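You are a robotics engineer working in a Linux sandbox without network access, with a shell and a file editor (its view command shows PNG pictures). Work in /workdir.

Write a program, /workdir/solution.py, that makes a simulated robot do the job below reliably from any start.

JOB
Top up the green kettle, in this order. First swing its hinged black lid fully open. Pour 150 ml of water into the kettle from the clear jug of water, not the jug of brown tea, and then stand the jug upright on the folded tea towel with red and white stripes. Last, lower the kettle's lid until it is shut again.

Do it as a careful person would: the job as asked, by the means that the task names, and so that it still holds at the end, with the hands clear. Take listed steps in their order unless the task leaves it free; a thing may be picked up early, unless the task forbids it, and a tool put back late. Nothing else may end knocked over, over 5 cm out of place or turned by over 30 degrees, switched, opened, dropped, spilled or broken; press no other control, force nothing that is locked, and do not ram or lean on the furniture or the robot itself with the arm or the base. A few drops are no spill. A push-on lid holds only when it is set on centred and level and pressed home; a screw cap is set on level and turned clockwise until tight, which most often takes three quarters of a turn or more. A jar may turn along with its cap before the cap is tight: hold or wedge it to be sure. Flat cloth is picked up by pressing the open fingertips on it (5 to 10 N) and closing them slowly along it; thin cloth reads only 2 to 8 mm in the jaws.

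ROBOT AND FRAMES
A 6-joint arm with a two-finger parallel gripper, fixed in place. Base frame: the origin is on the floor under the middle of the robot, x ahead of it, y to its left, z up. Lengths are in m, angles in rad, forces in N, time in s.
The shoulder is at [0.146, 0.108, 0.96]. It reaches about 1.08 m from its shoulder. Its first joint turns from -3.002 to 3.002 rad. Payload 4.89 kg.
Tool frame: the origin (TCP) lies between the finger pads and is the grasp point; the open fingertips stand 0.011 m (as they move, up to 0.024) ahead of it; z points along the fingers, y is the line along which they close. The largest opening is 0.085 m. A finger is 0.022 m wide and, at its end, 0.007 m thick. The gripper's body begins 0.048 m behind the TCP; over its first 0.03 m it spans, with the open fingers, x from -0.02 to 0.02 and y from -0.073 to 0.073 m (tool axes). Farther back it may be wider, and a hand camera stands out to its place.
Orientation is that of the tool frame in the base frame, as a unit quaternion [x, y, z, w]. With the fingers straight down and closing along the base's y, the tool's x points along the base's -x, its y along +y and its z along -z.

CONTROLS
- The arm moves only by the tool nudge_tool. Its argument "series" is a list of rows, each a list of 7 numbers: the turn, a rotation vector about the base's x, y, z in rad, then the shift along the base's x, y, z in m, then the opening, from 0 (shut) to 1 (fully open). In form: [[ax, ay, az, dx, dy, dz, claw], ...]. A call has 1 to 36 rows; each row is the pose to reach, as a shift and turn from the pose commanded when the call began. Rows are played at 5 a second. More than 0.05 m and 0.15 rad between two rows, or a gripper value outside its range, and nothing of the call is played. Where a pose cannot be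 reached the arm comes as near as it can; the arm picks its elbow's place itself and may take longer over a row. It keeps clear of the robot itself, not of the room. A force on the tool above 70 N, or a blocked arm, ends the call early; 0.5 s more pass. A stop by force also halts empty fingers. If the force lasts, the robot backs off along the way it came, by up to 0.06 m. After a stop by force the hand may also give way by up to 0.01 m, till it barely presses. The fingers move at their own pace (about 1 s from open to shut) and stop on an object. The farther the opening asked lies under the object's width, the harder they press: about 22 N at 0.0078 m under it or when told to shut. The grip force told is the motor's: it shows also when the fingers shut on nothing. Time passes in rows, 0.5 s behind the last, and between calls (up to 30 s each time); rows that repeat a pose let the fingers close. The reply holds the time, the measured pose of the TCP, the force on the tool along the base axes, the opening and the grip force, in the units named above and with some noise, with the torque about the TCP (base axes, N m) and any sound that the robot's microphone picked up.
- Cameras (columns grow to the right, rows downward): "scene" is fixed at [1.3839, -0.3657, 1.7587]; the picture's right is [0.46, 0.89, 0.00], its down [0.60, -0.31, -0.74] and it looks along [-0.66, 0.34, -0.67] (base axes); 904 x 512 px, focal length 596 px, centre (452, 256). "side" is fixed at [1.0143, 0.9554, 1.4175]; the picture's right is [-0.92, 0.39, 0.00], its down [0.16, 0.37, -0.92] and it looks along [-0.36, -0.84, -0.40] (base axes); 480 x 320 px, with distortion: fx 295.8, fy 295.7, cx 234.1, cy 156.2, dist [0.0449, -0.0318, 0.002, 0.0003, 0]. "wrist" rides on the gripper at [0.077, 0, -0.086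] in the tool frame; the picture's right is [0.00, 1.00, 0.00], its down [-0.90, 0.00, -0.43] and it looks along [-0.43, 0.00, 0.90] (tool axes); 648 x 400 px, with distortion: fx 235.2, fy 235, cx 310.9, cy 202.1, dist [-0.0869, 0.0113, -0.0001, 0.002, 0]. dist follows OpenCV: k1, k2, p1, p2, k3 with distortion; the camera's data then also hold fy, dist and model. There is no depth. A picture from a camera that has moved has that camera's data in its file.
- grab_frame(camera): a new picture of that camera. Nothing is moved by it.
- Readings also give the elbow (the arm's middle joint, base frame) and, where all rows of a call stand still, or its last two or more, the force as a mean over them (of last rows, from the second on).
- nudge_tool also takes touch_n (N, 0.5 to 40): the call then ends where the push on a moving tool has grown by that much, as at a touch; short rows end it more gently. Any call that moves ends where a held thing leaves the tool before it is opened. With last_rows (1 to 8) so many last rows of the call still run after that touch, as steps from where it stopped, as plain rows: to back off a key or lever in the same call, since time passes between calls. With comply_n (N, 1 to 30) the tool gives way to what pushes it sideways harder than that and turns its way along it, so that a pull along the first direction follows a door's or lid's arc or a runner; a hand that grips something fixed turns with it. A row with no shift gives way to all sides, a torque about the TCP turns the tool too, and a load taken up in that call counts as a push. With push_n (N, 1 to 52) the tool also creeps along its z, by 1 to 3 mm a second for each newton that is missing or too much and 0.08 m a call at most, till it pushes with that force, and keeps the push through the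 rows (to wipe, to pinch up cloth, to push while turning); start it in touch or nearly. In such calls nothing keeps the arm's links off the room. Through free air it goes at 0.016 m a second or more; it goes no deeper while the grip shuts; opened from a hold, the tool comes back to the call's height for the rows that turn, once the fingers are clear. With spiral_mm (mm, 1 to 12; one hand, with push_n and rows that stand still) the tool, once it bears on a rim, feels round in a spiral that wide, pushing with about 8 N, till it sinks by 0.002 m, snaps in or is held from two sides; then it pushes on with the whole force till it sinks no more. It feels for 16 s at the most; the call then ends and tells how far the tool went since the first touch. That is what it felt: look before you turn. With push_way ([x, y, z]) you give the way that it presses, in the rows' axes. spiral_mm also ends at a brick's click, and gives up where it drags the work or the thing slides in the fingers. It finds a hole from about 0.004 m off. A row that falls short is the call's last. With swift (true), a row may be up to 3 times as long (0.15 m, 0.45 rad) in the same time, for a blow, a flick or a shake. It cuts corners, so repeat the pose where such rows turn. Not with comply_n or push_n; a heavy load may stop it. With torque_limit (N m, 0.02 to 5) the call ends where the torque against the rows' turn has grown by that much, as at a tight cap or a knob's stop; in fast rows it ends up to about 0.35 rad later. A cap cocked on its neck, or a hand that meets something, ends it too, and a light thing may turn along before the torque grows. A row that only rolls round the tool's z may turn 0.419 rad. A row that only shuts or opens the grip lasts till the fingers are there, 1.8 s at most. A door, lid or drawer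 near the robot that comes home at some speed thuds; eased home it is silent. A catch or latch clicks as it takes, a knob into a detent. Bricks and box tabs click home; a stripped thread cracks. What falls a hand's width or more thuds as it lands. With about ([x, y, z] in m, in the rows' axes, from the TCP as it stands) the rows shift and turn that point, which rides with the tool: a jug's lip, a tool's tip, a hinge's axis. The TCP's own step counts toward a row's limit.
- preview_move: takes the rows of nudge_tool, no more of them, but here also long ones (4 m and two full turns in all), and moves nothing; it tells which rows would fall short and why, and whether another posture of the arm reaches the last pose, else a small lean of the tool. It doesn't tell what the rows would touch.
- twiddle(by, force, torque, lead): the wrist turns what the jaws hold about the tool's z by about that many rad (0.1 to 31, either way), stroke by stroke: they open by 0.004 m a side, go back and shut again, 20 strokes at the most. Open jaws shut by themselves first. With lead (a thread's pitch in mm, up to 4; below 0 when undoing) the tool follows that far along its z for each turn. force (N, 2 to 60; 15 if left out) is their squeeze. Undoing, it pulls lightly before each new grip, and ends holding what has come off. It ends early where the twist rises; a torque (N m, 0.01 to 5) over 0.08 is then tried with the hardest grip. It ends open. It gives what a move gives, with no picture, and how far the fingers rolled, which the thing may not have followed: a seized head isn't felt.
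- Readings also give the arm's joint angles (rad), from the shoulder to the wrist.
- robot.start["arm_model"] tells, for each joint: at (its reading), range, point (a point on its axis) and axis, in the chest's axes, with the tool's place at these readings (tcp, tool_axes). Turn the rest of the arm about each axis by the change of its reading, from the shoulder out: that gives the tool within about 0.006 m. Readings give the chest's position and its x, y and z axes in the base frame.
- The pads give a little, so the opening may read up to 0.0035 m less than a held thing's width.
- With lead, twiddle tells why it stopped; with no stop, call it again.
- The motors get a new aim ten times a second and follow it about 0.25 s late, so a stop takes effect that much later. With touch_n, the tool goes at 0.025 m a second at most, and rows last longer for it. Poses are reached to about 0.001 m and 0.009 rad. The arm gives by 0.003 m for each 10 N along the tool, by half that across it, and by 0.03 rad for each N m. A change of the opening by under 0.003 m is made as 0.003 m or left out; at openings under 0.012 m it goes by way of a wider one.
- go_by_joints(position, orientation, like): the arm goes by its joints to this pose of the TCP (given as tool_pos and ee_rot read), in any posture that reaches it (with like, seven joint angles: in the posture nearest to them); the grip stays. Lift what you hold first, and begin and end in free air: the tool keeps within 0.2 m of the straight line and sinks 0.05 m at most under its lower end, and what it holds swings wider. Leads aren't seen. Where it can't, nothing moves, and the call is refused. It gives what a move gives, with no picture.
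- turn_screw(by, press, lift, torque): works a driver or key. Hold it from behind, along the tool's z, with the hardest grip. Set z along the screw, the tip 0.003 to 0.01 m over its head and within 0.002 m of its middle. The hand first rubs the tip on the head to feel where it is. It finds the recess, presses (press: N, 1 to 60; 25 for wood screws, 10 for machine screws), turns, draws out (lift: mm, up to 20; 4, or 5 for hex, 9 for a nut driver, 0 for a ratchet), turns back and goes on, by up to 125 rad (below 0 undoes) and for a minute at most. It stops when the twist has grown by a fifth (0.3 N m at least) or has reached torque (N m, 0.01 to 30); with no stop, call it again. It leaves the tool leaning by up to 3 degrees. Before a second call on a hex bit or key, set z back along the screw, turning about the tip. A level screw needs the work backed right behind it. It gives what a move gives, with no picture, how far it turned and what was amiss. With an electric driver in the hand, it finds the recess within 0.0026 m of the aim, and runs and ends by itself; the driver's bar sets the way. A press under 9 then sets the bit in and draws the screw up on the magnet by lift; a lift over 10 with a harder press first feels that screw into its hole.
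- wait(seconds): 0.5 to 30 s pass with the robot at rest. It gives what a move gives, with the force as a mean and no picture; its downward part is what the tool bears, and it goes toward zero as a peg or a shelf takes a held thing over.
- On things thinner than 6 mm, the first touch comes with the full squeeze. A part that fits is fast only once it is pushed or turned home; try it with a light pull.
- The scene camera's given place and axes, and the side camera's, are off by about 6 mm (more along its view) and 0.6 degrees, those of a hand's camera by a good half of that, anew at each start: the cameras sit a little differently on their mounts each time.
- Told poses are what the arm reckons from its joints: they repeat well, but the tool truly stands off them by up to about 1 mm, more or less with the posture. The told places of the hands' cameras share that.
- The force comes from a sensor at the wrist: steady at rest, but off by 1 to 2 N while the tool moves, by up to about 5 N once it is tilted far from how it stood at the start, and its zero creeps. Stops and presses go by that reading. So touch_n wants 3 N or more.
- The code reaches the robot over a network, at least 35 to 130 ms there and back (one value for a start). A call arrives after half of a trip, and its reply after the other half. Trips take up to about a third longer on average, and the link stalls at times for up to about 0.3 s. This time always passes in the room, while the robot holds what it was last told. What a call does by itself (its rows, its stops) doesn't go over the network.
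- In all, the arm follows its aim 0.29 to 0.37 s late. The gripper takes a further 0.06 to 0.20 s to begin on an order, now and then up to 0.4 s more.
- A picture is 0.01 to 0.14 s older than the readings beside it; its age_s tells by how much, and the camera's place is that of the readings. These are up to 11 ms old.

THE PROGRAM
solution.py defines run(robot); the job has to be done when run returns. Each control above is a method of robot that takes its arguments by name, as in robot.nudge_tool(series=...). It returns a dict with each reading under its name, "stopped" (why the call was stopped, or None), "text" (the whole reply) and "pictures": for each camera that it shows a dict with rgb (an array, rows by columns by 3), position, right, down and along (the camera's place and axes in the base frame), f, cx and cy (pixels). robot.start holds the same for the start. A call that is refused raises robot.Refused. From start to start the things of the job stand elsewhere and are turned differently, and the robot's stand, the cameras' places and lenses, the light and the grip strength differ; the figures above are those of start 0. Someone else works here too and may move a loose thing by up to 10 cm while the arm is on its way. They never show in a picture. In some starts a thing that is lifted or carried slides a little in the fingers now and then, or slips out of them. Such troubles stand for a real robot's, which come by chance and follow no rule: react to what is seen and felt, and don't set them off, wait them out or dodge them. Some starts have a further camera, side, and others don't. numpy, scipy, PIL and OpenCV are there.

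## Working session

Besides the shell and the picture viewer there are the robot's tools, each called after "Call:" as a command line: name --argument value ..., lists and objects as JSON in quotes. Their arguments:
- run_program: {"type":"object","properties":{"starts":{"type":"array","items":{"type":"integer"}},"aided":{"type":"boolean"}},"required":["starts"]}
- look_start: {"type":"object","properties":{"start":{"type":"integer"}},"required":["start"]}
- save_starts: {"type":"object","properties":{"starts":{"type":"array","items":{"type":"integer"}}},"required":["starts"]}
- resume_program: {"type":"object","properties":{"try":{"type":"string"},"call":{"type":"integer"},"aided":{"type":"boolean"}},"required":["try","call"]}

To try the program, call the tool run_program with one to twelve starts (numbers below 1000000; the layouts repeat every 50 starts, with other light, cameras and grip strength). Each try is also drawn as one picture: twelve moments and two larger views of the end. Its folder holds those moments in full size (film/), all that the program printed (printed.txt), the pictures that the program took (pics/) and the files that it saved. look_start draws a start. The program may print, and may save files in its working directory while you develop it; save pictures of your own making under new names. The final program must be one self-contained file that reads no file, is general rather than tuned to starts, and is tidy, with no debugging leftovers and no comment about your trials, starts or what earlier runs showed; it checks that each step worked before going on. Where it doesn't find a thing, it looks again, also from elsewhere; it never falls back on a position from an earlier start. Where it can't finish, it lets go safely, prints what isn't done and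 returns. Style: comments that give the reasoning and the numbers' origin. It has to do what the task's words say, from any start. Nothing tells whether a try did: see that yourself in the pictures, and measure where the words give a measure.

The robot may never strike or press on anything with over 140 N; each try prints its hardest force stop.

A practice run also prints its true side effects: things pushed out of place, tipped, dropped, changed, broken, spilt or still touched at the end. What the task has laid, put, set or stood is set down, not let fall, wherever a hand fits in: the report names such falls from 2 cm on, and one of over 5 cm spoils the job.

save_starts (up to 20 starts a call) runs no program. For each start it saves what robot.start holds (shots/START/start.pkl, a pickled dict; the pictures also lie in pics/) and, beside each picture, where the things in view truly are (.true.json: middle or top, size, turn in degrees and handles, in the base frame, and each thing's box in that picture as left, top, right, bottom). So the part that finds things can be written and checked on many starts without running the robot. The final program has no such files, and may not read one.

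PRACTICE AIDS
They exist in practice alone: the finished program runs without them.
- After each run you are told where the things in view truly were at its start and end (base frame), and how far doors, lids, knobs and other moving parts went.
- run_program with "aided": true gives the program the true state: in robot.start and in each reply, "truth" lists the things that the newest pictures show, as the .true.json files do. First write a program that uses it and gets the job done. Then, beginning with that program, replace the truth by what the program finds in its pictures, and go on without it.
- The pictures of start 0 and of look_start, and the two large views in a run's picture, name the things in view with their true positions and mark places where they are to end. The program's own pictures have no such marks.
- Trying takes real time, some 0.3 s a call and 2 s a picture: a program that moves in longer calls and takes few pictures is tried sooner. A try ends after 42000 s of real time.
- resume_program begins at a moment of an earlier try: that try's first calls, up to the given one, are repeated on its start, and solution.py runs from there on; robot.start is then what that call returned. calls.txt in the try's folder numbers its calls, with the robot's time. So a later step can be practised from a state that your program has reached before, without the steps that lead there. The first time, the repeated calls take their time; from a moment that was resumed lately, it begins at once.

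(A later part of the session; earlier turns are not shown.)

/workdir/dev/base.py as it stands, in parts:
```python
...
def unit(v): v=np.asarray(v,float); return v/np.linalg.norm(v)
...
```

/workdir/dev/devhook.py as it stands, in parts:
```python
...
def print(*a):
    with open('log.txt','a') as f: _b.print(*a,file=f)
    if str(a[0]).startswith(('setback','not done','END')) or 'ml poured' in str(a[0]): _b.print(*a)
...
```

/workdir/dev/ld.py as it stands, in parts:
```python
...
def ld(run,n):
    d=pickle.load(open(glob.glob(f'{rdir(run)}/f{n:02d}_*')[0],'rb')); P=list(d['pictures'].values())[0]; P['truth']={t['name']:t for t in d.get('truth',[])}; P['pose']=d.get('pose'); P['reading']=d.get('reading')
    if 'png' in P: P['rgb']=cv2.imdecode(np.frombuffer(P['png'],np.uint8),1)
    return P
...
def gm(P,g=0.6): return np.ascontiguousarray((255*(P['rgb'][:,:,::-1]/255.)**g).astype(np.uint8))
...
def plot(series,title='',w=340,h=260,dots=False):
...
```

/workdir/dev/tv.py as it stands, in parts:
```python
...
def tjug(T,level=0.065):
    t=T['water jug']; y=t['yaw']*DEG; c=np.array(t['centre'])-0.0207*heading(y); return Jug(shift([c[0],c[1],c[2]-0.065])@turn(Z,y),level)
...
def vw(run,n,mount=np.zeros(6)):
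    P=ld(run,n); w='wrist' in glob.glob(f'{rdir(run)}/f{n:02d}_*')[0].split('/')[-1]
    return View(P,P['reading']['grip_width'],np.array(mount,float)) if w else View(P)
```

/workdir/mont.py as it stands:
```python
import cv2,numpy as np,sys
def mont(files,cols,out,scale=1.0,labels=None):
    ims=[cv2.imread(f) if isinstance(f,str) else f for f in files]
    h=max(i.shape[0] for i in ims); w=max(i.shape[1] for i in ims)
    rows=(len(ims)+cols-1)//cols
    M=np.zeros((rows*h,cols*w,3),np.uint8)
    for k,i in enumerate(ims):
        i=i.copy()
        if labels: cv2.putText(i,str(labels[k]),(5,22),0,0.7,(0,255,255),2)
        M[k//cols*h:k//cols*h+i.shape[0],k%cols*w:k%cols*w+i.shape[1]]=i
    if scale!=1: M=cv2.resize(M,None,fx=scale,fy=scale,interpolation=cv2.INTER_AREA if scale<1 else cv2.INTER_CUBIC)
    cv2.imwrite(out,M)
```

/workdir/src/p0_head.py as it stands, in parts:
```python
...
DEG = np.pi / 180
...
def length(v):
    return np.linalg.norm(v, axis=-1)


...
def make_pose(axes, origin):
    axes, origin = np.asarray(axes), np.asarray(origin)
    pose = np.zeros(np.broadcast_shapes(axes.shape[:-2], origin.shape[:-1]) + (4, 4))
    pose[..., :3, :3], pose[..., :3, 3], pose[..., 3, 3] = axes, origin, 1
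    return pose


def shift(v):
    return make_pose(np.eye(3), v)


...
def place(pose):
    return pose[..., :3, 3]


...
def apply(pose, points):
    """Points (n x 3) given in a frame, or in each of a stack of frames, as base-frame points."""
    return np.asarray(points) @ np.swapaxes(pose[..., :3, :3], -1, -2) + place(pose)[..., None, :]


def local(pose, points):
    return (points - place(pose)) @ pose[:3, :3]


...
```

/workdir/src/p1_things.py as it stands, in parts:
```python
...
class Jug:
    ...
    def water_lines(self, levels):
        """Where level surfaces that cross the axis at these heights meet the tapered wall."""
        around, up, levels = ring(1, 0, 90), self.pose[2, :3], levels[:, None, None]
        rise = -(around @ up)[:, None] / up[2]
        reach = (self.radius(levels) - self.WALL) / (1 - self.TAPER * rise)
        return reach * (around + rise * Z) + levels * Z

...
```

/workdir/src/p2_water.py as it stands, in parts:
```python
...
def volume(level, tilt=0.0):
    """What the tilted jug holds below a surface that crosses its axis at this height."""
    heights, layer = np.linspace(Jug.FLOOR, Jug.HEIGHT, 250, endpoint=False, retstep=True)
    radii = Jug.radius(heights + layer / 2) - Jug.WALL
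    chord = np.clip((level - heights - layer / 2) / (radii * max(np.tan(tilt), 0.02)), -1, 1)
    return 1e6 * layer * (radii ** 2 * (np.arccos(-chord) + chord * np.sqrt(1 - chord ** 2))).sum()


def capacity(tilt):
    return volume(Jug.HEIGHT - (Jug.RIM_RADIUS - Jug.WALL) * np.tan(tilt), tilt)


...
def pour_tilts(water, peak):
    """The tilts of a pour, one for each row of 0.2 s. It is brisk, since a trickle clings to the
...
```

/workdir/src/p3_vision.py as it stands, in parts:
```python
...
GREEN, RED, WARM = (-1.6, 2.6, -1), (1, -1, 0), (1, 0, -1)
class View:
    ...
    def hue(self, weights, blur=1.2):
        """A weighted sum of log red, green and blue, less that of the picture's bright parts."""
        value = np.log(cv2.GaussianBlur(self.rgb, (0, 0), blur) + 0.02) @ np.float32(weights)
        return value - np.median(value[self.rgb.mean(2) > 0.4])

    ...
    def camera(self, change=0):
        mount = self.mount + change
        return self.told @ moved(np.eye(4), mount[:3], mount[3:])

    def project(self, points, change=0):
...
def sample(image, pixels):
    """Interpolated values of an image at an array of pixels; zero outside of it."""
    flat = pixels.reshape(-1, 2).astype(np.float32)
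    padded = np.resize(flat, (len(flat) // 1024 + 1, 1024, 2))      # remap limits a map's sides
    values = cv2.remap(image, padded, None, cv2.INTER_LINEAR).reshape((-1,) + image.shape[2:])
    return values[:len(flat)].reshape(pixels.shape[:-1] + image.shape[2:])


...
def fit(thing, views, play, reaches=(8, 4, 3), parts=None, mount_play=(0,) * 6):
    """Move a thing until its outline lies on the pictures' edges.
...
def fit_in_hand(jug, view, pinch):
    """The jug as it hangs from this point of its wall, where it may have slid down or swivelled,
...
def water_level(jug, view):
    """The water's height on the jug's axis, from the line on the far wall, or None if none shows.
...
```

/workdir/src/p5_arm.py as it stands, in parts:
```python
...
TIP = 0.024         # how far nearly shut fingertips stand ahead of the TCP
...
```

```bash
cd /workdir && ls runs/024_start15 && cat runs/024_start15/printed.txt && cat runs/024_start9/log.txt | cut -c1-220
```

```text
calls.txt
f01_wrist_g.pkl
f02_wrist_g.pkl
f03_scene_survey.pkl
f04_side_survey.pkl
f05_wrist_g.pkl
f06_wrist_g.pkl
f07_wrist_g.pkl
f08_wrist_g.pkl
f09_wrist_g.pkl
f10_wrist_g.pkl
f11_wrist_g.pkl
f12_wrist_g.pkl
f13_wrist_g.pkl
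f14_wrist_g.pkl
f15_wrist_g.pkl
f16_wrist_g.pkl
f17_wrist_g.pkl
f18_wrist_g.pkl
f19_wrist_g.pkl
f20_wrist_g.pkl
f21_wrist_g.pkl
f22_scene_survey.pkl
f23_side_survey.pkl
f24_wrist_g.pkl
f25_wrist_g.pkl
f26_wrist_g.pkl
f27_wrist_g.pkl
f28_wrist_g.pkl
f29_wrist_g.pkl
f30_wrist_g.pkl
f31_wrist_g.pkl
f32_scene_carry_to_towel.pkl
f33_side_carry_to_towel.pkl
f34_wrist_g.pkl
f35_wrist_g.pkl
f36_wrist_g.pkl
f37_wrist_g.pkl
f38_wrist_g.pkl
f39_wrist_g.pkl
f40_wrist_g.pkl
f41_wrist_g.pkl
film
film.png
log.txt
pics
printed.txt
solution.py
setback: the water line is not seen where it is expected
155 ml poured
END sim 270.2 real 1670
  find_towel 0.1s [769.33 456.67 887.  ]
[8s f4] locate True d=[10.98 -3.48  0.  ] r=[ 0.    0.   -0.96] lid 0.0/-0.0 | d=[ 8.96 -7.08 -0.  ] r=[ 0.  0. -1.] | towel [769.33 456.67 887.  ]
[24s f7] measure Kettle d=[ 0.46 -1.13  0.68] r=[ 0.    0.   -0.52] lid -0.4/-0.0 sup ['0.75/281', '0.76/238', '0.70/308'] mount [  3.13  -1.46 -12.62   5.27   4.19  -0.42]
  lid_stroke 0.0s hold -0>97 el [62.   46.32]
[31s f8] confirm Kettle 0.61/193 0.2 mm
  glide [0.025, 5] True None [-0.3, -1.5, 0.0] left [ 0.78 -0.16 -0.31]
[35s f9] confirm Kettle 0.61/169 0.5 mm
  shut 0.0081 39.0 [-0.2, 0.4, 0.0]
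  glide [0.022, 0.25, 15] True None [2.7, -0.4, 3.4] left [ 0.14 -0.3  -0.88]
[59s f11] measure Kettle d=[-0.01 -1.33 -0.1 ] r=[0.  0.  0.6] lid 94.6/95.0 sup ['0.60/284', '0.76/235'] mount [  3.13  -1.46 -12.62   5.27   4.19  -0.42]
done: opening the kettle's lid
[69s f13] measure Jug d=[1.55 0.12 0.41] r=[-0.05 -0.1   0.09] sup ['0.88/221', '0.81/220'] mount [  3.13  -1.46 -12.62   5.27   4.19  -0.42] [334, 330]
  plan_grasp 2.2s around 40 lean 4 bite 52
[84s f14] confirm Jug 0.89/212 0.3 mm
  glide [0.025, 5] True None [0.0, -0.1, 0.2] left [-0.16  0.23  0.16]
[90s f15] confirm Jug 0.93/152 0.3 mm
  shut 0.006 38.9 [-0.5, 1.0, 0.5]
[91s f16] inhand 0.87 bite 51.8 tilt 0.2/0 w 6.0 ml [326.16]
[101s f17] inhand 0.87 bite 51.8 tilt 0.7/1 w 6.0 ml [324.87]
[105s f20] inhand 0.85 bite 50.9 tilt 40.6/41 w 6.0 ml [324.87]
[105s f20] confirm Kettle 0.84/119 1.8 mm
[105s f20] TIP water 325.5 amount 150.0 brim 55.4 peak 70.76 bearing [190.] beyond [6.] beside [0.] gap [24.] short [-12.5   21.65  60.  ]
[114s f21] inhand 0.87 bite 51.5 tilt 0.2/0 w 6.0 ml [158.56]
167 ml poured
done: pouring 150 ml
[120s f22] inhand 0.82 bite 51.4 tilt 0.4/0 w 5.6 ml [160.23]
  find_towel 0.1s [766. 468. 887.]
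  glide [0.012, 4] False stopped in row 16: the force on the tool changed b [0.0, -0.2, -1.8] left [  0.04   0.13 -26.19]
[140s f26] measure Jug d=[ 1.15 -0.34 -0.03] r=[-0.17  0.03 -0.31] sup ['0.82/241', '0.78/247'] mount [  3.13  -1.46 -12.62   5.27   4.19  -0.42] [157, 168]
  find_towel 0.1s [766. 472. 887.]
done: standing the jug on the towel
[151s f28] measure Kettle d=[ 0.36 -1.44 -0.48] r=[0.   0.   0.36] lid 93.5/95.0 sup ['0.78/233', '0.66/311'] mount [  3.13  -1.46 -12.62   5.27   4.19  -0.42]
  lid_stroke 0.0s hold 93>-2 el [48.86 54.95]
[157s f29] confirm Kettle 0.81/293 1.1 mm
  glide [0.025, 5] True None [1.7, -3.5, 0.9] left [ 0.24 -0.18 -0.09]
[162s f30] confirm Kettle 0.79/275 0.7 mm
  shut 0.0081 39.0 [3.2, -2.5, 1.3]
  glide [0.022, 0.25, 15] True None [2.2, -4.6, 12.0] left [ 0.16  1.28 -5.07]
TEXT 174.7 ['heard: click']
[190s f32] measure Kettle d=[ 0.09 -0.89  0.88] r=[0.   0.   0.23] lid -0.3/-0.0 sup ['0.77/271', '0.77/231'] mount [  3.13  -1.46 -12.62   5.27   4.19  -0.42]
done: shutting the lid
END sim 196.0 real 1320
```

```bash
cd /workdir && cat dev/tv.py dev/ld.py; for r in runs/0{10,11,12,13,14,15,16}_*; do if grep -q "TIP" $r/printed.txt 2>/dev/null; then echo "== $r $(grep -E '^FLOW|^DRY' $r/solution.py | tr '\n' ' ' | cut -c1-60)"; grep -E "TIP|measure Jug|poured" $r/printed.txt | sed -E 's/d=.*mount \[[^]]*\]//' | cut -c1-140; fi; done; diff <(sed -n '/^def pour_tilts/,/^def peak_tilt/p' runs/016_start6/solution.py) <(sed -n '/^def pour_tilts/,/^def peak_tilt/p' solution.py)
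```

```text
from ld import *
import types
S=types.ModuleType('S'); sys.modules['S']=S
exec(compile(''.join(open(f).read() for f in sorted(glob.glob('/workdir/src/p*.py'))),'S','exec'),S.__dict__)
from S import *
np.set_printoptions(precision=4,suppress=True,linewidth=200)
def tjug(T,level=0.065):
    t=T['water jug']; y=t['yaw']*DEG; c=np.array(t['centre'])-0.0207*heading(y); return Jug(shift([c[0],c[1],c[2]-0.065])@turn(Z,y),level)
def tket(T):
    l=T['kettle lid']; y=np.arctan2(-l['axis'][0],l['axis'][1])
    if 'kettle' in T: y+=wrap(T['kettle']['yaw']*DEG-y)/2
    c=np.array(l['pivot'])-0.063*heading(y)
    if abs(l['now'])<1: c=(c+l['centre'])/2
    return Kettle(standing(c[0],c[1],y),l['now']*DEG)
def draw(th,v,k=2,size=None,parts=None):
    m=Match(th,v,3,parts); im=zm(np.clip(255*v.rgb[:,:,::-1]**0.7*0.85,0,255).astype(np.uint8),k)
    for p,h in zip(m.pixels,m.hits()): cv2.circle(im,tuple(int(round(x)) for x in ((p+0.5)*k-0.5)*16),18,(0,int(255*h),int(255*(1-h))),-1,cv2.LINE_AA,4)
    if size and len(m.pixels):
        c=(m.pixels.min(0)+m.pixels.max(0))/2*k; im=cv2.getRectSubPix(im,(size,size),tuple(map(float,c)))
    return im
def diff(a,b): return f"d={(place(a.pose)-place(b.pose))*1000} r={turn_between(b.pose,a.pose)/DEG}"
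def partsup(th,views):
    ms=[Match(th,v,3) for v in views]; n=np.concatenate([m.names for m in ms]); h=np.concatenate([m.hits() for m in ms])
    o=np.concatenate([(m.votes(1.2)*m.offsets).sum(1) for m in ms]); w=np.concatenate([m.votes(1.2).sum(1) for m in ms])
    return ' '.join(f"{k}:{(n==k).sum()}/{h[n==k].mean():.2f}/{o[n==k].sum()/(w[n==k].sum()+1e-9):+.2f}" for k in dict.fromkeys(n))
def vw(run,n,mount=np.zeros(6)):
    P=ld(run,n); w='wrist' in glob.glob(f'{rdir(run)}/f{n:02d}_*')[0].split('/')[-1]
    return View(P,P['reading']['grip_width'],np.array(mount,float)) if w else View(P)
import sys,glob,pickle,cv2,numpy as np
sys.path.insert(0,'/workdir'); sys.path.insert(0,'/workdir/dev')
from mont import mont
def rdir(run): return f'/workdir/runs/{run:03d}_*' if isinstance(run,int) else f'/workdir/runs/{run[0]:03d}_start{run[1]}'
def ld(run,n):
    d=pickle.load(open(glob.glob(f'{rdir(run)}/f{n:02d}_*')[0],'rb')); P=list(d['pictures'].values())[0]; P['truth']={t['name']:t for t in d.get('truth',[])}; P['pose']=d.get('pose'); P['reading']=d.get('reading')
    if 'png' in P: P['rgb']=cv2.imdecode(np.frombuffer(P['png'],np.uint8),1)
    return P
def ids(run,pat): return sorted(int(f.split('/')[-1][1:].split('_')[0]) for f in glob.glob(f'{rdir(run)}/f*_{pat}.pkl'))
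def gm(P,g=0.6): return np.ascontiguousarray((255*(P['rgb'][:,:,::-1]/255.)**g).astype(np.uint8))
def zm(im,k): return cv2.resize(im,None,fx=k,fy=k,interpolation=cv2.INTER_CUBIC)
def proj(P,X):
    d=np.asarray(X,float)-P['position']; z=d@P['along']; x=d@P['right']/z; y=d@P['down']/z
    if 'dist' in P:
        k1,k2,p1,p2,k3=P['dist']; r=x*x+y*y; s=1+r*(k1+r*(k2+r*k3))
        x,y=x*s+2*p1*x*y+p2*(r+2*x*x),y*s+p1*(r+2*y*y)+2*p2*x*y
    return np.stack([P['cx']+P['f']*x,P['cy']+P.get('fy',P['f'])*y],-1)
def rect(P,o,u,v,ur,vr,res=0.00025,g=0.6,grid=0.01):
    U,V=np.meshgrid(np.arange(ur[0],ur[1],res),np.arange(vr[1],vr[0],-res))
    uv=proj(P,o+U[...,None]*u+V[...,None]*v).astype(np.float32)-0.5
    im=cv2.remap(gm(P,g),uv[...,0],uv[...,1],cv2.INTER_CUBIC)
    for a in np.arange(np.ceil(ur[0]/grid),ur[1]/grid):
        x=int(round((a*grid-ur[0])/res)); cv2.putText(im,str(int(a*grid*1000)),(x-10,12),0,0.35,(0,255,255),1)
        for b in np.arange(np.ceil(vr[0]/grid),vr[1]/grid):
            y=int(round((vr[1]-b*grid)/res)); cv2.circle(im,(x,y),1,(255,0,0),-1); cv2.putText(im,str(int(round(b*grid*1000))),(0,y+3),0,0.35,(0,255,255),1)
    return im
def shot(s,cam):
    import json
    d=pickle.load(open(f'/workdir/shots/{s}/start.pkl','rb')); P=d['pictures'].get(cam)
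    if P is None: return None
    T={}
    for f in glob.glob(f'/workdir/shots/{s}/pics/*.true.json'):
        for t in json.load(open(f))['things']: T[t['name']]=t
    P['truth']=T; return P
COL=[(200,60,0),(0,0,220),(0,150,0),(180,0,180),(0,150,200),(120,120,0),(60,60,60)]
def plot(series,title='',w=340,h=260,dots=False):
    im=np.full((h,w,3),255,np.uint8); xs=np.concatenate([s[0] for s in series]); ys=np.concatenate([s[1] for s in series])
    x0,x1,y0,y1=xs.min(),xs.max(),ys.min(),ys.max()
    for k,(x,y) in enumerate(series):
        p=np.stack([40+(np.array(x)-x0)/(x1-x0+1e-12)*(w-50),h-20-(np.array(y)-y0)/(y1-y0+1e-12)*(h-40)],-1).round().astype(np.int32)
        if dots:
            for q in p: cv2.circle(im,tuple(map(int,q)),int(dots),COL[k%7],-1)
        else: cv2.polylines(im,[p],False,COL[k%7],1,cv2.LINE_AA)
    for f in np.linspace(0,1,5):
        cv2.putText(im,f'{x0+f*(x1-x0):.3g}',(int(25+f*(w-60)),h-5),0,.35,(0,0,0),1); cv2.putText(im,f'{y0+f*(y1-y0):.3g}',(0,int(h-18-f*(h-40))),0,.35,(0,0,0),1)
    cv2.putText(im,title,(50,12),0,.45,(0,0,0),1); return im
== runs/015_start0 FLOW = 0.0095       # see outflow DRY=True 
[114s f20] measure Jug  [452, 452]
[164s f27] TIP water 448.7 amount 150.0 brim 45.5 peak 61.31 bearing [60.] beyond [6.] beside [0.] short [-21.65 -12.5    0.  ]
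151 ml poured
== runs/015_start16 FLOW = 0.0095       # see outflow DRY=True 
[78s f13] measure Jug  [377, 376]
[122s f20] TIP water 371.7 amount 150.0 brim 52.1 peak 66.95 bearing [115.] beyond [6.] beside [8.] short [-21.65  12.5   60.  ]
149 ml poured
[164s f26] measure Jug  [377, 381]
== runs/015_start8 FLOW = 0.0095       # see outflow DRY=True 
[101s f17] measure Jug  [348, 354]
[140s f24] TIP water 337.8 amount 150.0 brim 54.6 peak 69.70 bearing [90.] beyond [6.] beside [0.] short [-12.5  -21.65   0.  ]
148 ml poured
[179s f30] measure Jug  [342, 346]
== runs/016_start0 FLOW = 0.0095       # see outflow DRY=False 
[82s f13] measure Jug  [451, 454]
[126s f18] TIP water 450.0 amount 150.0 brim 45.4 peak 61.22 bearing [60.] beyond [6.] beside [0.] gap [14.] short [-21.65 -12.5    0.  ]
147 ml poured
[166s f24] measure Jug  [305, 306]
== runs/016_start10 FLOW = 0.0095       # see outflow DRY=False 
[100s f17] measure Jug  [410, 402]
[132s f22] TIP water 396.2 amount 150.0 brim 50.2 peak 65.08 bearing [170.] beyond [6.] beside [0.] gap [24.] short [-25.   0.  60.]
156 ml poured
[167s f28] measure Jug  [246, 238]
== runs/016_start13 FLOW = 0.0095       # see outflow DRY=False 
[75s f13] measure Jug  [463, 459]
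[109s f18] TIP water 455.1 amount 150.0 brim 45.0 peak 60.87 bearing [100.] beyond [6.] beside [0.] gap [14.] short [ 0. 25. 60.]
[128s f22] TIP water 317.7 amount 12.7 brim 55.9 peak 59.03 bearing [95.] beyond [6.] beside [0.] gap [14.] short [ 0. 25. 60.]
147 ml poured
[164s f28] measure Jug  [314, 315]
== runs/016_start2 FLOW = 0.0095       # see outflow DRY=False 
[71s f13] measure Jug  [329, 327]
[101s f18] TIP water 322.5 amount 150.0 brim 55.6 peak 71.03 bearing [245.] beyond [6.] beside [0.] gap [14.] short [-12.5   21.65   0.  ]
154 ml poured
[136s f24] measure Jug  [173, 166]
== runs/016_start5 FLOW = 0.0095       # see outflow DRY=False 
[101s f17] measure Jug  [433, 433]
[131s f22] TIP water 428.0 amount 150.0 brim 47.5 peak 62.76 bearing [250.] beyond [6.] beside [0.] gap [14.] short [ 0. 25.  0.]
147 ml poured
[166s f28] measure Jug  [285, 283]
== runs/016_start6 FLOW = 0.0095       # see outflow DRY=False 
[70s f13] measure Jug  [327, 333]
[111s f18] TIP water 324.6 amount 150.0 brim 55.4 peak 70.84 bearing [175.] beyond [6.] beside [0.] gap [24.] short [-21.65  12.5   60.  ]
156 ml poured
[147s f24] measure Jug  [165, 176]
```

```bash
cd /workdir/dev && cat > t1.py <<'E'
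from tv import *
ims=[]
for s,n in [(15,17),(15,19),(15,30),(15,31),(12,23),(12,24)]:
    P=ld((24,s),n); ims.append(gm(P,0.8))
cv2.imwrite('/workdir/v/a.png',np.vstack([np.hstack(ims[:2]),np.hstack(ims[2:4]),np.hstack(ims[4:])]))
E
python t1.py
```

```text
(no output)
```

View /workdir/v/a.png

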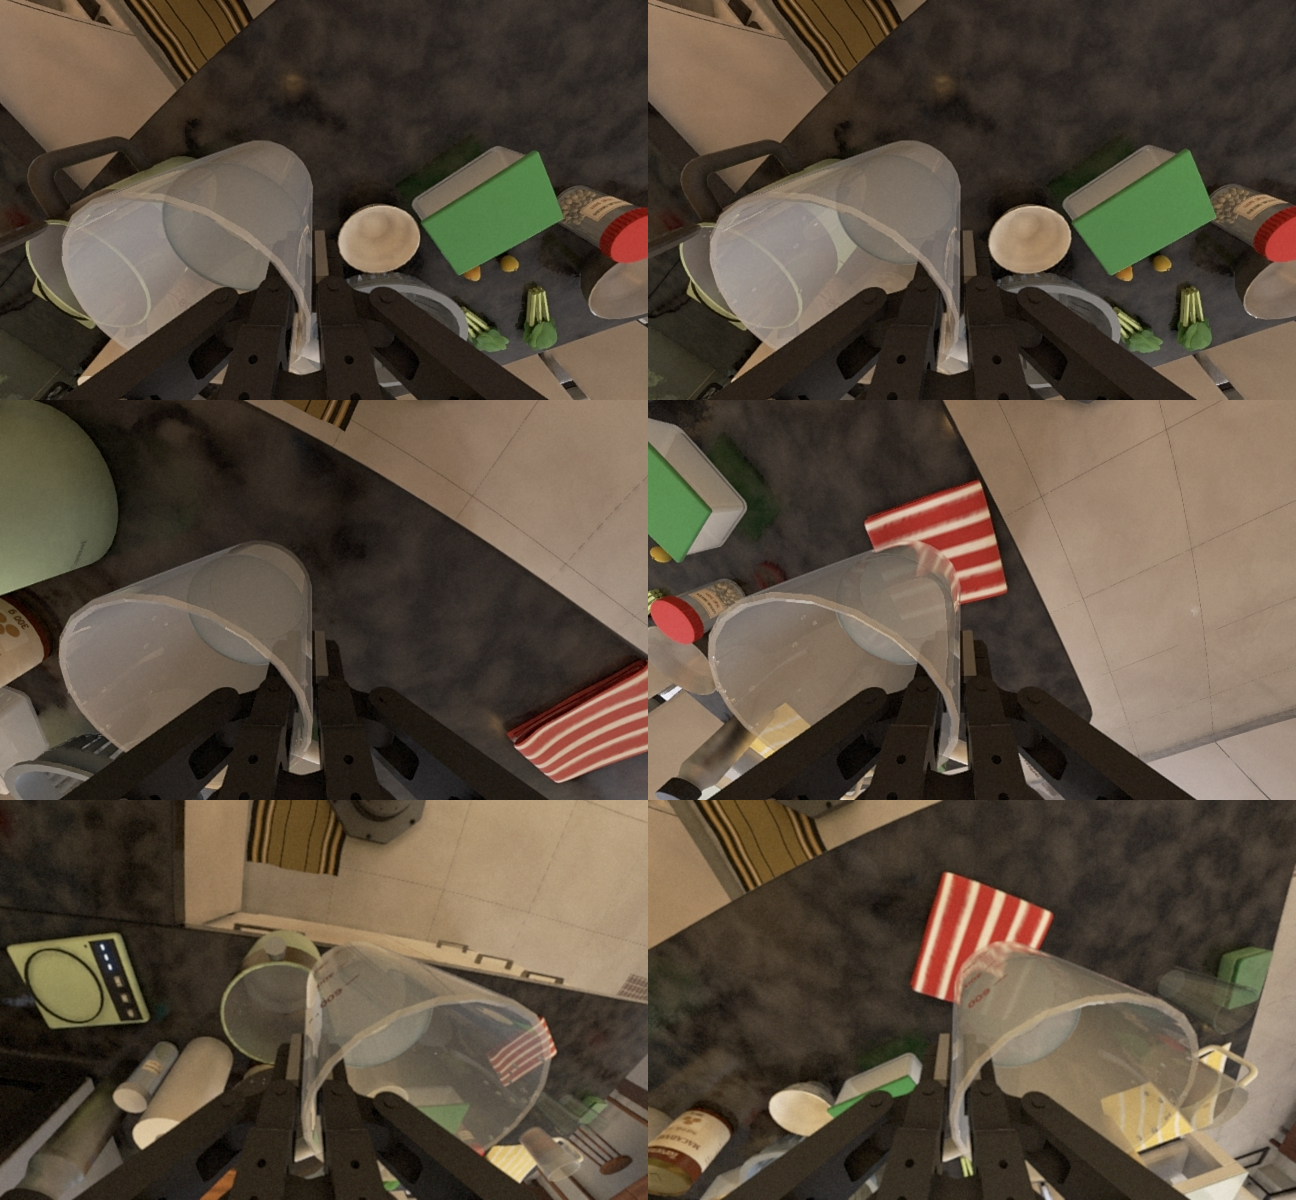

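```bash
cd /workdir/dev && cat > t2.py <<'E'
from tv import *
from scipy.optimize import least_squares
# water, peak, in-hand poured, standing poured
D=np.array([(437.1,62.12,144,150.5),(415.4,63.67,161,165),(428.5,62.73,150,153.5),(344.5,69.14,161,163),(325.5,70.76,167,169.5),(437.4,62.10,146,153),(409.6,64.09,141,145.5),(339.5,69.56,162,161),(397.2,65.01,155,158.5),(402.4,64.62,158,164),(439.6,61.94,148,145.5),(457.8,60.68,153,153.5),
(450,61.22,147,147),(396.2,65.08,156,164),(455.1,60.87,137.4,137.5),(322.5,71.03,154,158.5),(428,62.76,147,149),(324.6,70.84,156,159.5),(317.7,59.03,9.3,9.3)])
y=D[:,2:].mean(1)
def out(w,tl,flow,hb,dt):
    left,step=w,0.025; times=np.arange(len(tl))*0.2
    for h in np.interp(np.arange(0,times[-1],step),times,[capacity(t+dt)+hb(t) for t in tl]): left-=step*flow*max(left-h,0)**2
    return w-left
T=[pour_tilts(w,p*DEG) for w,p in D[:,:2]]
for name,f,x0 in [('flow',lambda x,w,t:out(w,t,x[0]/1e3,lambda t:10,0),[9.5]),('flow,hb',lambda x,w,t:out(w,t,x[0]/1e3,lambda t:x[1],0),[9.5,10]),
   ('hb,slope',lambda x,w,t:out(w,t,.0095,lambda t:x[0]+x[1]*(t/DEG-60),0),[10,0]),('all',lambda x,w,t:out(w,t,x[2]/1e3,lambda t:x[0]+x[1]*(t/DEG-60),0),[10,0,9.5])]:
    r=least_squares(lambda x:[f(x,w,t)-k for w,t,k in zip(D[:,0],T,y)],x0,diff_step=1e-3); print(name,r.x,r.fun.std(),-r.fun.round())
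E
python t2.py; cat > t3.py <<'E'
from tv import *
import re
# collect in-hand upright pictures with a fitted jug pose
out=[]
for d in sorted(glob.glob('/workdir/runs/024_*')):
    s=int(d.split('start')[1]); L=open(d+'/log.txt').read().split('\n')
    mount=np.array(re.search(r'mount \[([^\]]*)\]','\n'.join(L))[1].split(),float)/1e3
    stand=[]
    for l in L:
        m=re.match(r'\[\d+s f(\d+)\] measure Jug.*\[(\d+), (\d+)\]',l)
        if m: stand.append((int(m[1]),(int(m[2])+int(m[3]))/2))
    print(s,stand,[ (m[1],m[2]) for l in L if (m:=re.match(r'\[\d+s f(\d+)\] inhand.*tilt (\d)\.',l))])
    print(ld((24,s),stand[0][0]+4)['truth']['water jug'])
E
python t3.py; cat h2.py
```

```text
flow [10.5868] 7.739889998472794 [ -7.   9.  -2.   8.  14.  -4. -11.   8.   3.   7.  -7.  -1.  -7.   6. -16.   2.  -6.   4.  -4.]
flow,hb [12.3021 15.0118] 7.724630008873461 [ -7.   9.  -2.   8.  15.  -4. -11.   8.   3.   7.  -7.  -1.  -7.   6. -17.   2.  -6.   4.  -2.]
hb,slope [13.158  -1.5974] 5.518123447404832 [ -2.  11.   1.   2.   5.  -0.  -9.   0.   3.   8.  -3.   6.  -1.   6. -10.  -7.  -3.  -5.  -0.]
all [14.0232 -1.5923  9.7274] 5.517569393841756 [ -2.  11.   1.   2.   5.  -0.  -9.   0.   3.   8.  -3.   6.  -1.   6. -10.  -7.  -3.  -5.  -0.]
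1 [(17, 445.5), (28, 295.0)] [('20', '0'), ('21', '0'), ('23', '0'), ('24', '0')]
{'name': 'water jug', 'centre': [0.718, -0.053, 1.073], 'size': [0.146, 0.099, 0.13], 'yaw': 25.0, 'tilt': 1, 'foot_top_z': [1.007, 1.139]}
11 [(17, 445.0), (30, 292.0)] [('20', '0'), ('21', '0'), ('25', '0'), ('26', '0')]
{'name': 'water jug', 'centre': [0.674, -0.078, 1.118], 'size': [0.146, 0.099, 0.13], 'yaw': 105.0, 'tilt': 0, 'foot_top_z': [1.052, 1.183]}
12 [(17, 414.0), (28, 268.5)] [('20', '0'), ('21', '0'), ('23', '0'), ('24', '0')]
{'name': 'water jug', 'centre': [0.606, -0.266, 1.162], 'size': [0.146, 0.099, 0.13], 'yaw': -39.0, 'tilt': 1, 'foot_top_z': [1.096, 1.229]}
14 [(13, 345.0), (24, 184.0)] [('16', '0'), ('17', '0'), ('19', '0'), ('20', '0')]
{'name': 'water jug', 'centre': [0.657, -0.137, 1.164], 'size': [0.146, 0.099, 0.13], 'yaw': 70.0, 'tilt': 0, 'foot_top_z': [1.098, 1.23]}
15 [(13, 403.0), (27, 244.5), (35, 242.0)] [('16', '0'), ('17', '0'), ('19', '0'), ('30', '0'), ('31', '0')]
{'name': 'water jug', 'centre': [0.828, -0.09, 1.074], 'size': [0.146, 0.099, 0.13], 'yaw': 17.0, 'tilt': 1, 'foot_top_z': [1.008, 1.141]}
17 [(13, 412.0), (24, 248.0)] [('16', '0'), ('17', '0'), ('19', '0'), ('20', '0')]
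{'name': 'water jug', 'centre': [0.714, 0.104, 1.073], 'size': [0.146, 0.099, 0.13], 'yaw': 20.0, 'tilt': 1, 'foot_top_z': [1.007, 1.139]}
18 [(13, 440.0), (24, 294.5)] [('16', '0'), ('17', '0'), ('19', '0'), ('20', '0')]
{'name': 'water jug', 'centre': [0.686, -0.061, 1.164], 'size': [0.146, 0.099, 0.13], 'yaw': 89.0, 'tilt': 1, 'foot_top_z': [1.098, 1.23]}
19 [(13, 465.0), (24, 311.5)] [('16', '0'), ('17', '0'), ('19', '0'), ('20', '0')]
{'name': 'water jug', 'centre': [0.598, -0.366, 1.163], 'size': [0.146, 0.099, 0.13], 'yaw': -115.0, 'tilt': 1, 'foot_top_z': [1.097, 1.23]}
3 [(13, 422.0), (26, 257.0)] [('16', '0'), ('17', '0'), ('21', '0'), ('22', '0')]
{'name': 'water jug', 'centre': [0.609, -0.1, 1.163], 'size': [0.146, 0.099, 0.13], 'yaw': 90.0, 'tilt': 1, 'foot_top_z': [1.097, 1.229]}
4 [(13, 435.0), (24, 281.5)] [('16', '0'), ('17', '1'), ('19', '0'), ('20', '0')]
{'name': 'water jug', 'centre': [0.775, 0.024, 1.116], 'size': [0.146, 0.099, 0.13], 'yaw': 111.0, 'tilt': 1, 'foot_top_z': [1.05, 1.183]}
7 [(17, 352.0), (28, 189.0)] [('20', '0'), ('21', '1'), ('23', '1'), ('24', '0')]
{'name': 'water jug', 'centre': [0.567, -0.257, 1.164], 'size': [0.146, 0.099, 0.13], 'yaw': -154.0, 'tilt': 1, 'foot_top_z': [1.097, 1.23]}
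9 [(13, 332.0), (26, 162.5)] [('16', '0'), ('17', '0'), ('21', '0'), ('22', '0')]
{'name': 'water jug', 'centre': [0.653, -0.127, 1.164], 'size': [0.146, 0.099, 0.13], 'yaw': -31.0, 'tilt': 1, 'foot_top_z': [1.098, 1.23]}
from tv import *
import time
np.set_printoptions(precision=1)
def tool(v): r=v.picture['reading']; return make_pose(Rotation.from_quat(r['ee_rot']).as_matrix(),r['tool_pos'])
for s,g,M,ns in [(0,(-70,1,16),[6.52,-2.61,3.12,3.41,6.17,1.38],range(23,32)),(2,(70,1,0),[0.27,1.04,1.08,-1.82,3.63,-6.52],range(28,55)),(5,(40,1,0),[0.98,0.82,0.77,3.26,-5.03,0.35],range(18,60)),(6,(-70,1,0),[2.6,3,-6.3,-6.9,.2,.1],range(16,48)),(8,(70,-1,0),[1.58,2.66,-4.57,-1.05,3.52,2.72],range(20,29))]:
    held=np.linalg.inv(wall_grasp(g[0]*DEG,g[1],g[2]*DEG)); out=[]
    for n in ns:
        v=vw((15,s),n,np.array(M)/1000)
        if not v.on_wrist or not 0.002<v.picture['reading']['grip_width']<0.0075: continue
        T=tool(v)
        j,sup=fit_in_hand(Jug(T@held),v,place(T@shift(.012*Z))); held=np.linalg.inv(T)@j.pose; l=water_level(j,v)
        out.append(f'{n}:{sup:.2f},z{place(np.linalg.inv(held))[2]*1000:.0f},t{tilt_of(j.pose)/DEG:.0f}/{v.picture["truth"]["water jug"]["tilt"]},{volume(l or 0,tilt_of(j.pose)):.0f}')
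    print(s,'  '.join(out))
```

```bash
cd /workdir/dev && nproc && cat > t3.py <<'E'
from tv import *
import re
def tool(v): r=v.picture['reading']; return make_pose(Rotation.from_quat(r['ee_rot']).as_matrix(),r['tool_pos'])
out=[]
for d in sorted(glob.glob('/workdir/runs/024_*')+glob.glob('/workdir/runs/016_*')):
    s=int(d.split('start')[1]); run=(int(d.split('/')[-1][:3]),s)
    L=open(d+('/log.txt' if run[0]>20 else '/printed.txt')).read().split('\n')
    mount=np.array(re.search(r'mount \[([^\]]*)\]','\n'.join(L))[1].split(),float)/1e3
    stand=[(int(m[1]),(int(m[2])+int(m[3]))/2) for l in L if (m:=re.match(r'\[\d+s f(\d+)\] measure Jug.*\[(\d+), (\d+)\]',l))]
    tips=[int(m[1]) for l in L if (m:=re.match(r'\[\d+s f(\d+)\] TIP',l))]
    ns=[(int(m[1]),int(m[2])) for l in L if (m:=re.match(r'\[\d+s f(\d+)\] inhand.*tilt (\d+)\.',l))]
    for n,ml in stand:
        vs=[vw(run,k,mount) for k in (n-1,n)]; T=vs[1].picture['truth']
        j=fit(tjug(T),vs,[.01,.01,.01,.02,.02,.08,0],(6,4,3))
        for k in (n-1,n): out.append((run,k,mount,j.pose,ml,'s'))
    held=None
    for n,t in ns:
        v=vw(run,n,mount); T=tool(v)
        if held is None: held=np.linalg.inv(T)@tjug(v.picture['truth']).pose
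        j,sup=fit_in_hand(Jug(T@held),v,place(T@shift(.012*Z))); held=np.linalg.inv(T)@j.pose
        if t<10: out.append((run,n,mount,j.pose,stand[0][1] if n<=tips[0] else stand[-1][1],'h'))
pickle.dump(out,open('wl.pkl','wb')); print(len(out))
E
time python t3.py
cat > t4.py <<'E'
from tv import *
D=pickle.load(open('wl.pkl','rb')); off=np.arange(-7,7.1,.5); ims=[]
for kind in 'sh':
  G=[];B=[]
  for run,n,mount,pose,ml,k in D:
    if k!=kind: continue
    v=vw(run,n,mount); j=Jug(pose); l=water_level(j,v)
    if l is None or abs(volume(l)-ml)>20: print(run,n,l and volume(l),ml); continue
    line=j.water_lines(np.array([l]))[0]; eye=local(pose,place(v.camera()))
    im=line+(eye-line)*((Jug.HEIGHT-line)/(eye-line))[...,2:]; px=v.project(apply(pose,line)); t=unit(np.roll(px,1,0)-np.roll(px,-1,0))
    pr=px+off[:,None,None]*t[:,::-1]*[1,-1]; seen=(length(im[:,:2])<Jug.RIM_RADIUS-.007)&(sample(v.free,pr).min(0)>.99)
    g=np.median(sample(v.hue(GREEN,.3),pr)[:,seen]-sample(v.hue(GREEN,.3),pr)[-8:,seen].mean(0),1); b=sample(v.hue((1/3,)*3,.3),pr)[:,seen]; b=np.median(b-b[-8:].mean(0),1)
    G.append((off,g));B.append((off,b))
  ims.append(np.hstack([plot(G,'green '+kind,600,400),plot(B,'bright '+kind,600,400)]))
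cv2.imwrite('/workdir/v/a.png',np.vstack(ims))
E
python t4.py
```

```text
2
150
(24, 15) 19 335.2482400258049 242.0
real	0m15.681s
user	0m15.936s
sys	0m0.539s
```

View /workdir/v/a.png

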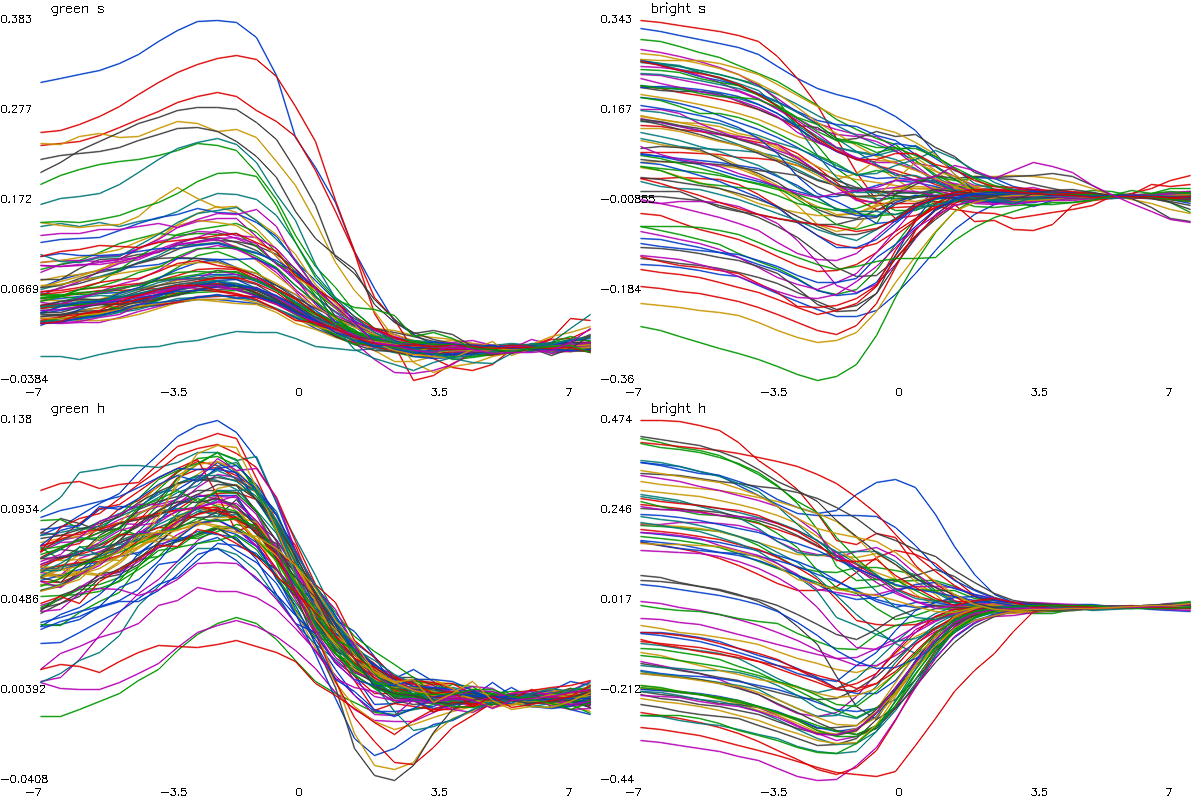

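```bash
cd /workdir/dev && cat > t5.py <<'E'
from tv import *
D=pickle.load(open('wl.pkl','rb')); R={}
A=[]
for run,n,mount,pose,ml,k in D:
    view=vw(run,n,mount); jug=Jug(pose)
    levels = np.arange(0.008, 0.12, 0.0004)
    lines, eye = jug.water_lines(levels), local(jug.pose, place(view.camera()))
    in_mouth = lines + (eye - lines) * ((Jug.HEIGHT - lines) / (eye - lines))[..., 2:]
    pixels = view.project(apply(jug.pose, lines))
    tangents = unit(np.roll(pixels, 1, axis=1) - np.roll(pixels, -1, axis=1))
    probes = (pixels + np.array([-3, -2, -1, 1, 2, 3])[:, None, None, None, None]* tangents[..., ::-1] * [1, -1] + np.array([-1, 1])[:, None, None, None] * tangents)
    seen = ((length(in_mouth[..., :2]) < Jug.RIM_RADIUS - 0.007)& (sample(view.free, probes).min((0, 1)) > 0.99))
    green = sample(view.hue(GREEN, 0.3), probes).mean(1); wet,dry=green[:3].mean(0),green[3:].mean(0)
    l0=brentq(lambda l:volume(l)-ml,.005,.12); near=abs(levels-l0)<.003; far=abs(levels-l0)>.006; i=abs(levels-l0).argmin()
    A.append((np.median(wet[i][seen[i]]),np.median(dry[i][seen[i]])))
    if (run,n)==((24,15),19): print(wet[i][seen[i]].round(2),dry[i][seen[i]].round(2))
    def sc(steps,seen): return (steps*seen).sum(1)/(seen.sum(1)+8)
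    st=np.clip(wet-dry,-.1,.1)
    V={'old':sc(st,seen),'pos':sc(np.clip(wet-dry,-.02,.08),seen),'pos0':sc(np.clip(wet-dry,0,.08),seen),'g.25':sc(st,seen&(green.max(0)<.25)),
       'flat':sc(np.clip(wet-dry,-.02,.1)*(abs(wet-np.nan_to_num(np.nanmedian(np.where(seen,wet,np.nan),1))[:,None])<.05),seen)}
    for name,s in V.items():
        w=np.maximum(s-.6*s.max(),0)*(abs(levels-levels[s.argmax()])<.008)
        R.setdefault(name,[]).append((s[near].max(),s[far].max(),volume(np.average(levels,weights=w))-ml,k=='h'))
print(np.percentile(A,[0,5,50,95,100],0).T)
for name,r in R.items():
    r=np.array(r); q=r[:,1]/r[:,0]; ok=abs(r[:,2])<30; print(name,'minscore',np.sort(r[:,0])[:4],'ratio',np.sort(q)[-6:].round(2),np.median(q).round(2),[D[i][:2] for i in np.argsort(q)[-2:]],[ (r[ok&(r[:,3]==h),2].mean().round(1),r[ok&(r[:,3]==h),2].std().round(1)) for h in (0,1)])
E
python t5.py 2>&1 | grep -v Warn
```

```text
  'flat':sc(np.clip(wet-dry,-.02,.1)*(abs(wet-np.nan_to_num(np.nanmedian(np.where(seen,wet,np.nan),1))[:,None])<.05),seen)}
[0.12 0.13 0.13 0.09 0.09 0.1  0.1  0.1  0.08 0.07 0.06 0.07 0.07 0.06 0.08 0.08 0.09 0.09 0.08] [ 0.13  0.13  0.15  0.15  0.15  0.15  0.17  0.11 -0.02 -0.03 -0.02 -0.   -0.02 -0.02 -0.01 -0.01 -0.02 -0.02 -0.  ]
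[[-0.0594 -0.0103  0.0638  0.1061  0.1208]
 [-0.3049 -0.1843 -0.0001  0.0397  0.0667]]
old minscore [0.0152 0.0177 0.0284 0.0295] ratio [0.75 0.75 0.77 0.82 0.83 1.36] 0.26 [((16, 6), 24), ((24, 15), 19)] [(np.float64(0.1), np.float64(2.3)), (np.float64(-5.0), np.float64(3.7))]
pos minscore [0.0172 0.0175 0.0273 0.0284] ratio [0.78 0.8  0.81 0.83 0.89 1.29] 0.28 [((16, 6), 24), ((24, 15), 19)] [(np.float64(0.2), np.float64(2.4)), (np.float64(-4.9), np.float64(3.7))]
pos0 minscore [0.0192 0.0219 0.0273 0.0301] ratio [0.8  0.81 0.81 0.83 0.91 1.1 ] 0.34 [((16, 6), 24), ((24, 15), 19)] [(np.float64(0.3), np.float64(2.3)), (np.float64(-4.9), np.float64(3.7))]
g.25 minscore [0.0152 0.0177 0.0284 0.0295] ratio [0.75 0.75 0.77 0.82 0.83 1.36] 0.24 [((16, 6), 24), ((24, 15), 19)] [(np.float64(0.1), np.float64(2.3)), (np.float64(-5.0), np.float64(3.7))]
flat minscore [0.0176 0.0177 0.0269 0.0312] ratio [0.77 0.82 0.83 0.98 1.03 1.09] 0.22 [((24, 7), 28), ((24, 11), 30)] [(np.float64(-1.5), np.float64(3.3)), (np.float64(-5.0), np.float64(3.7))]
```

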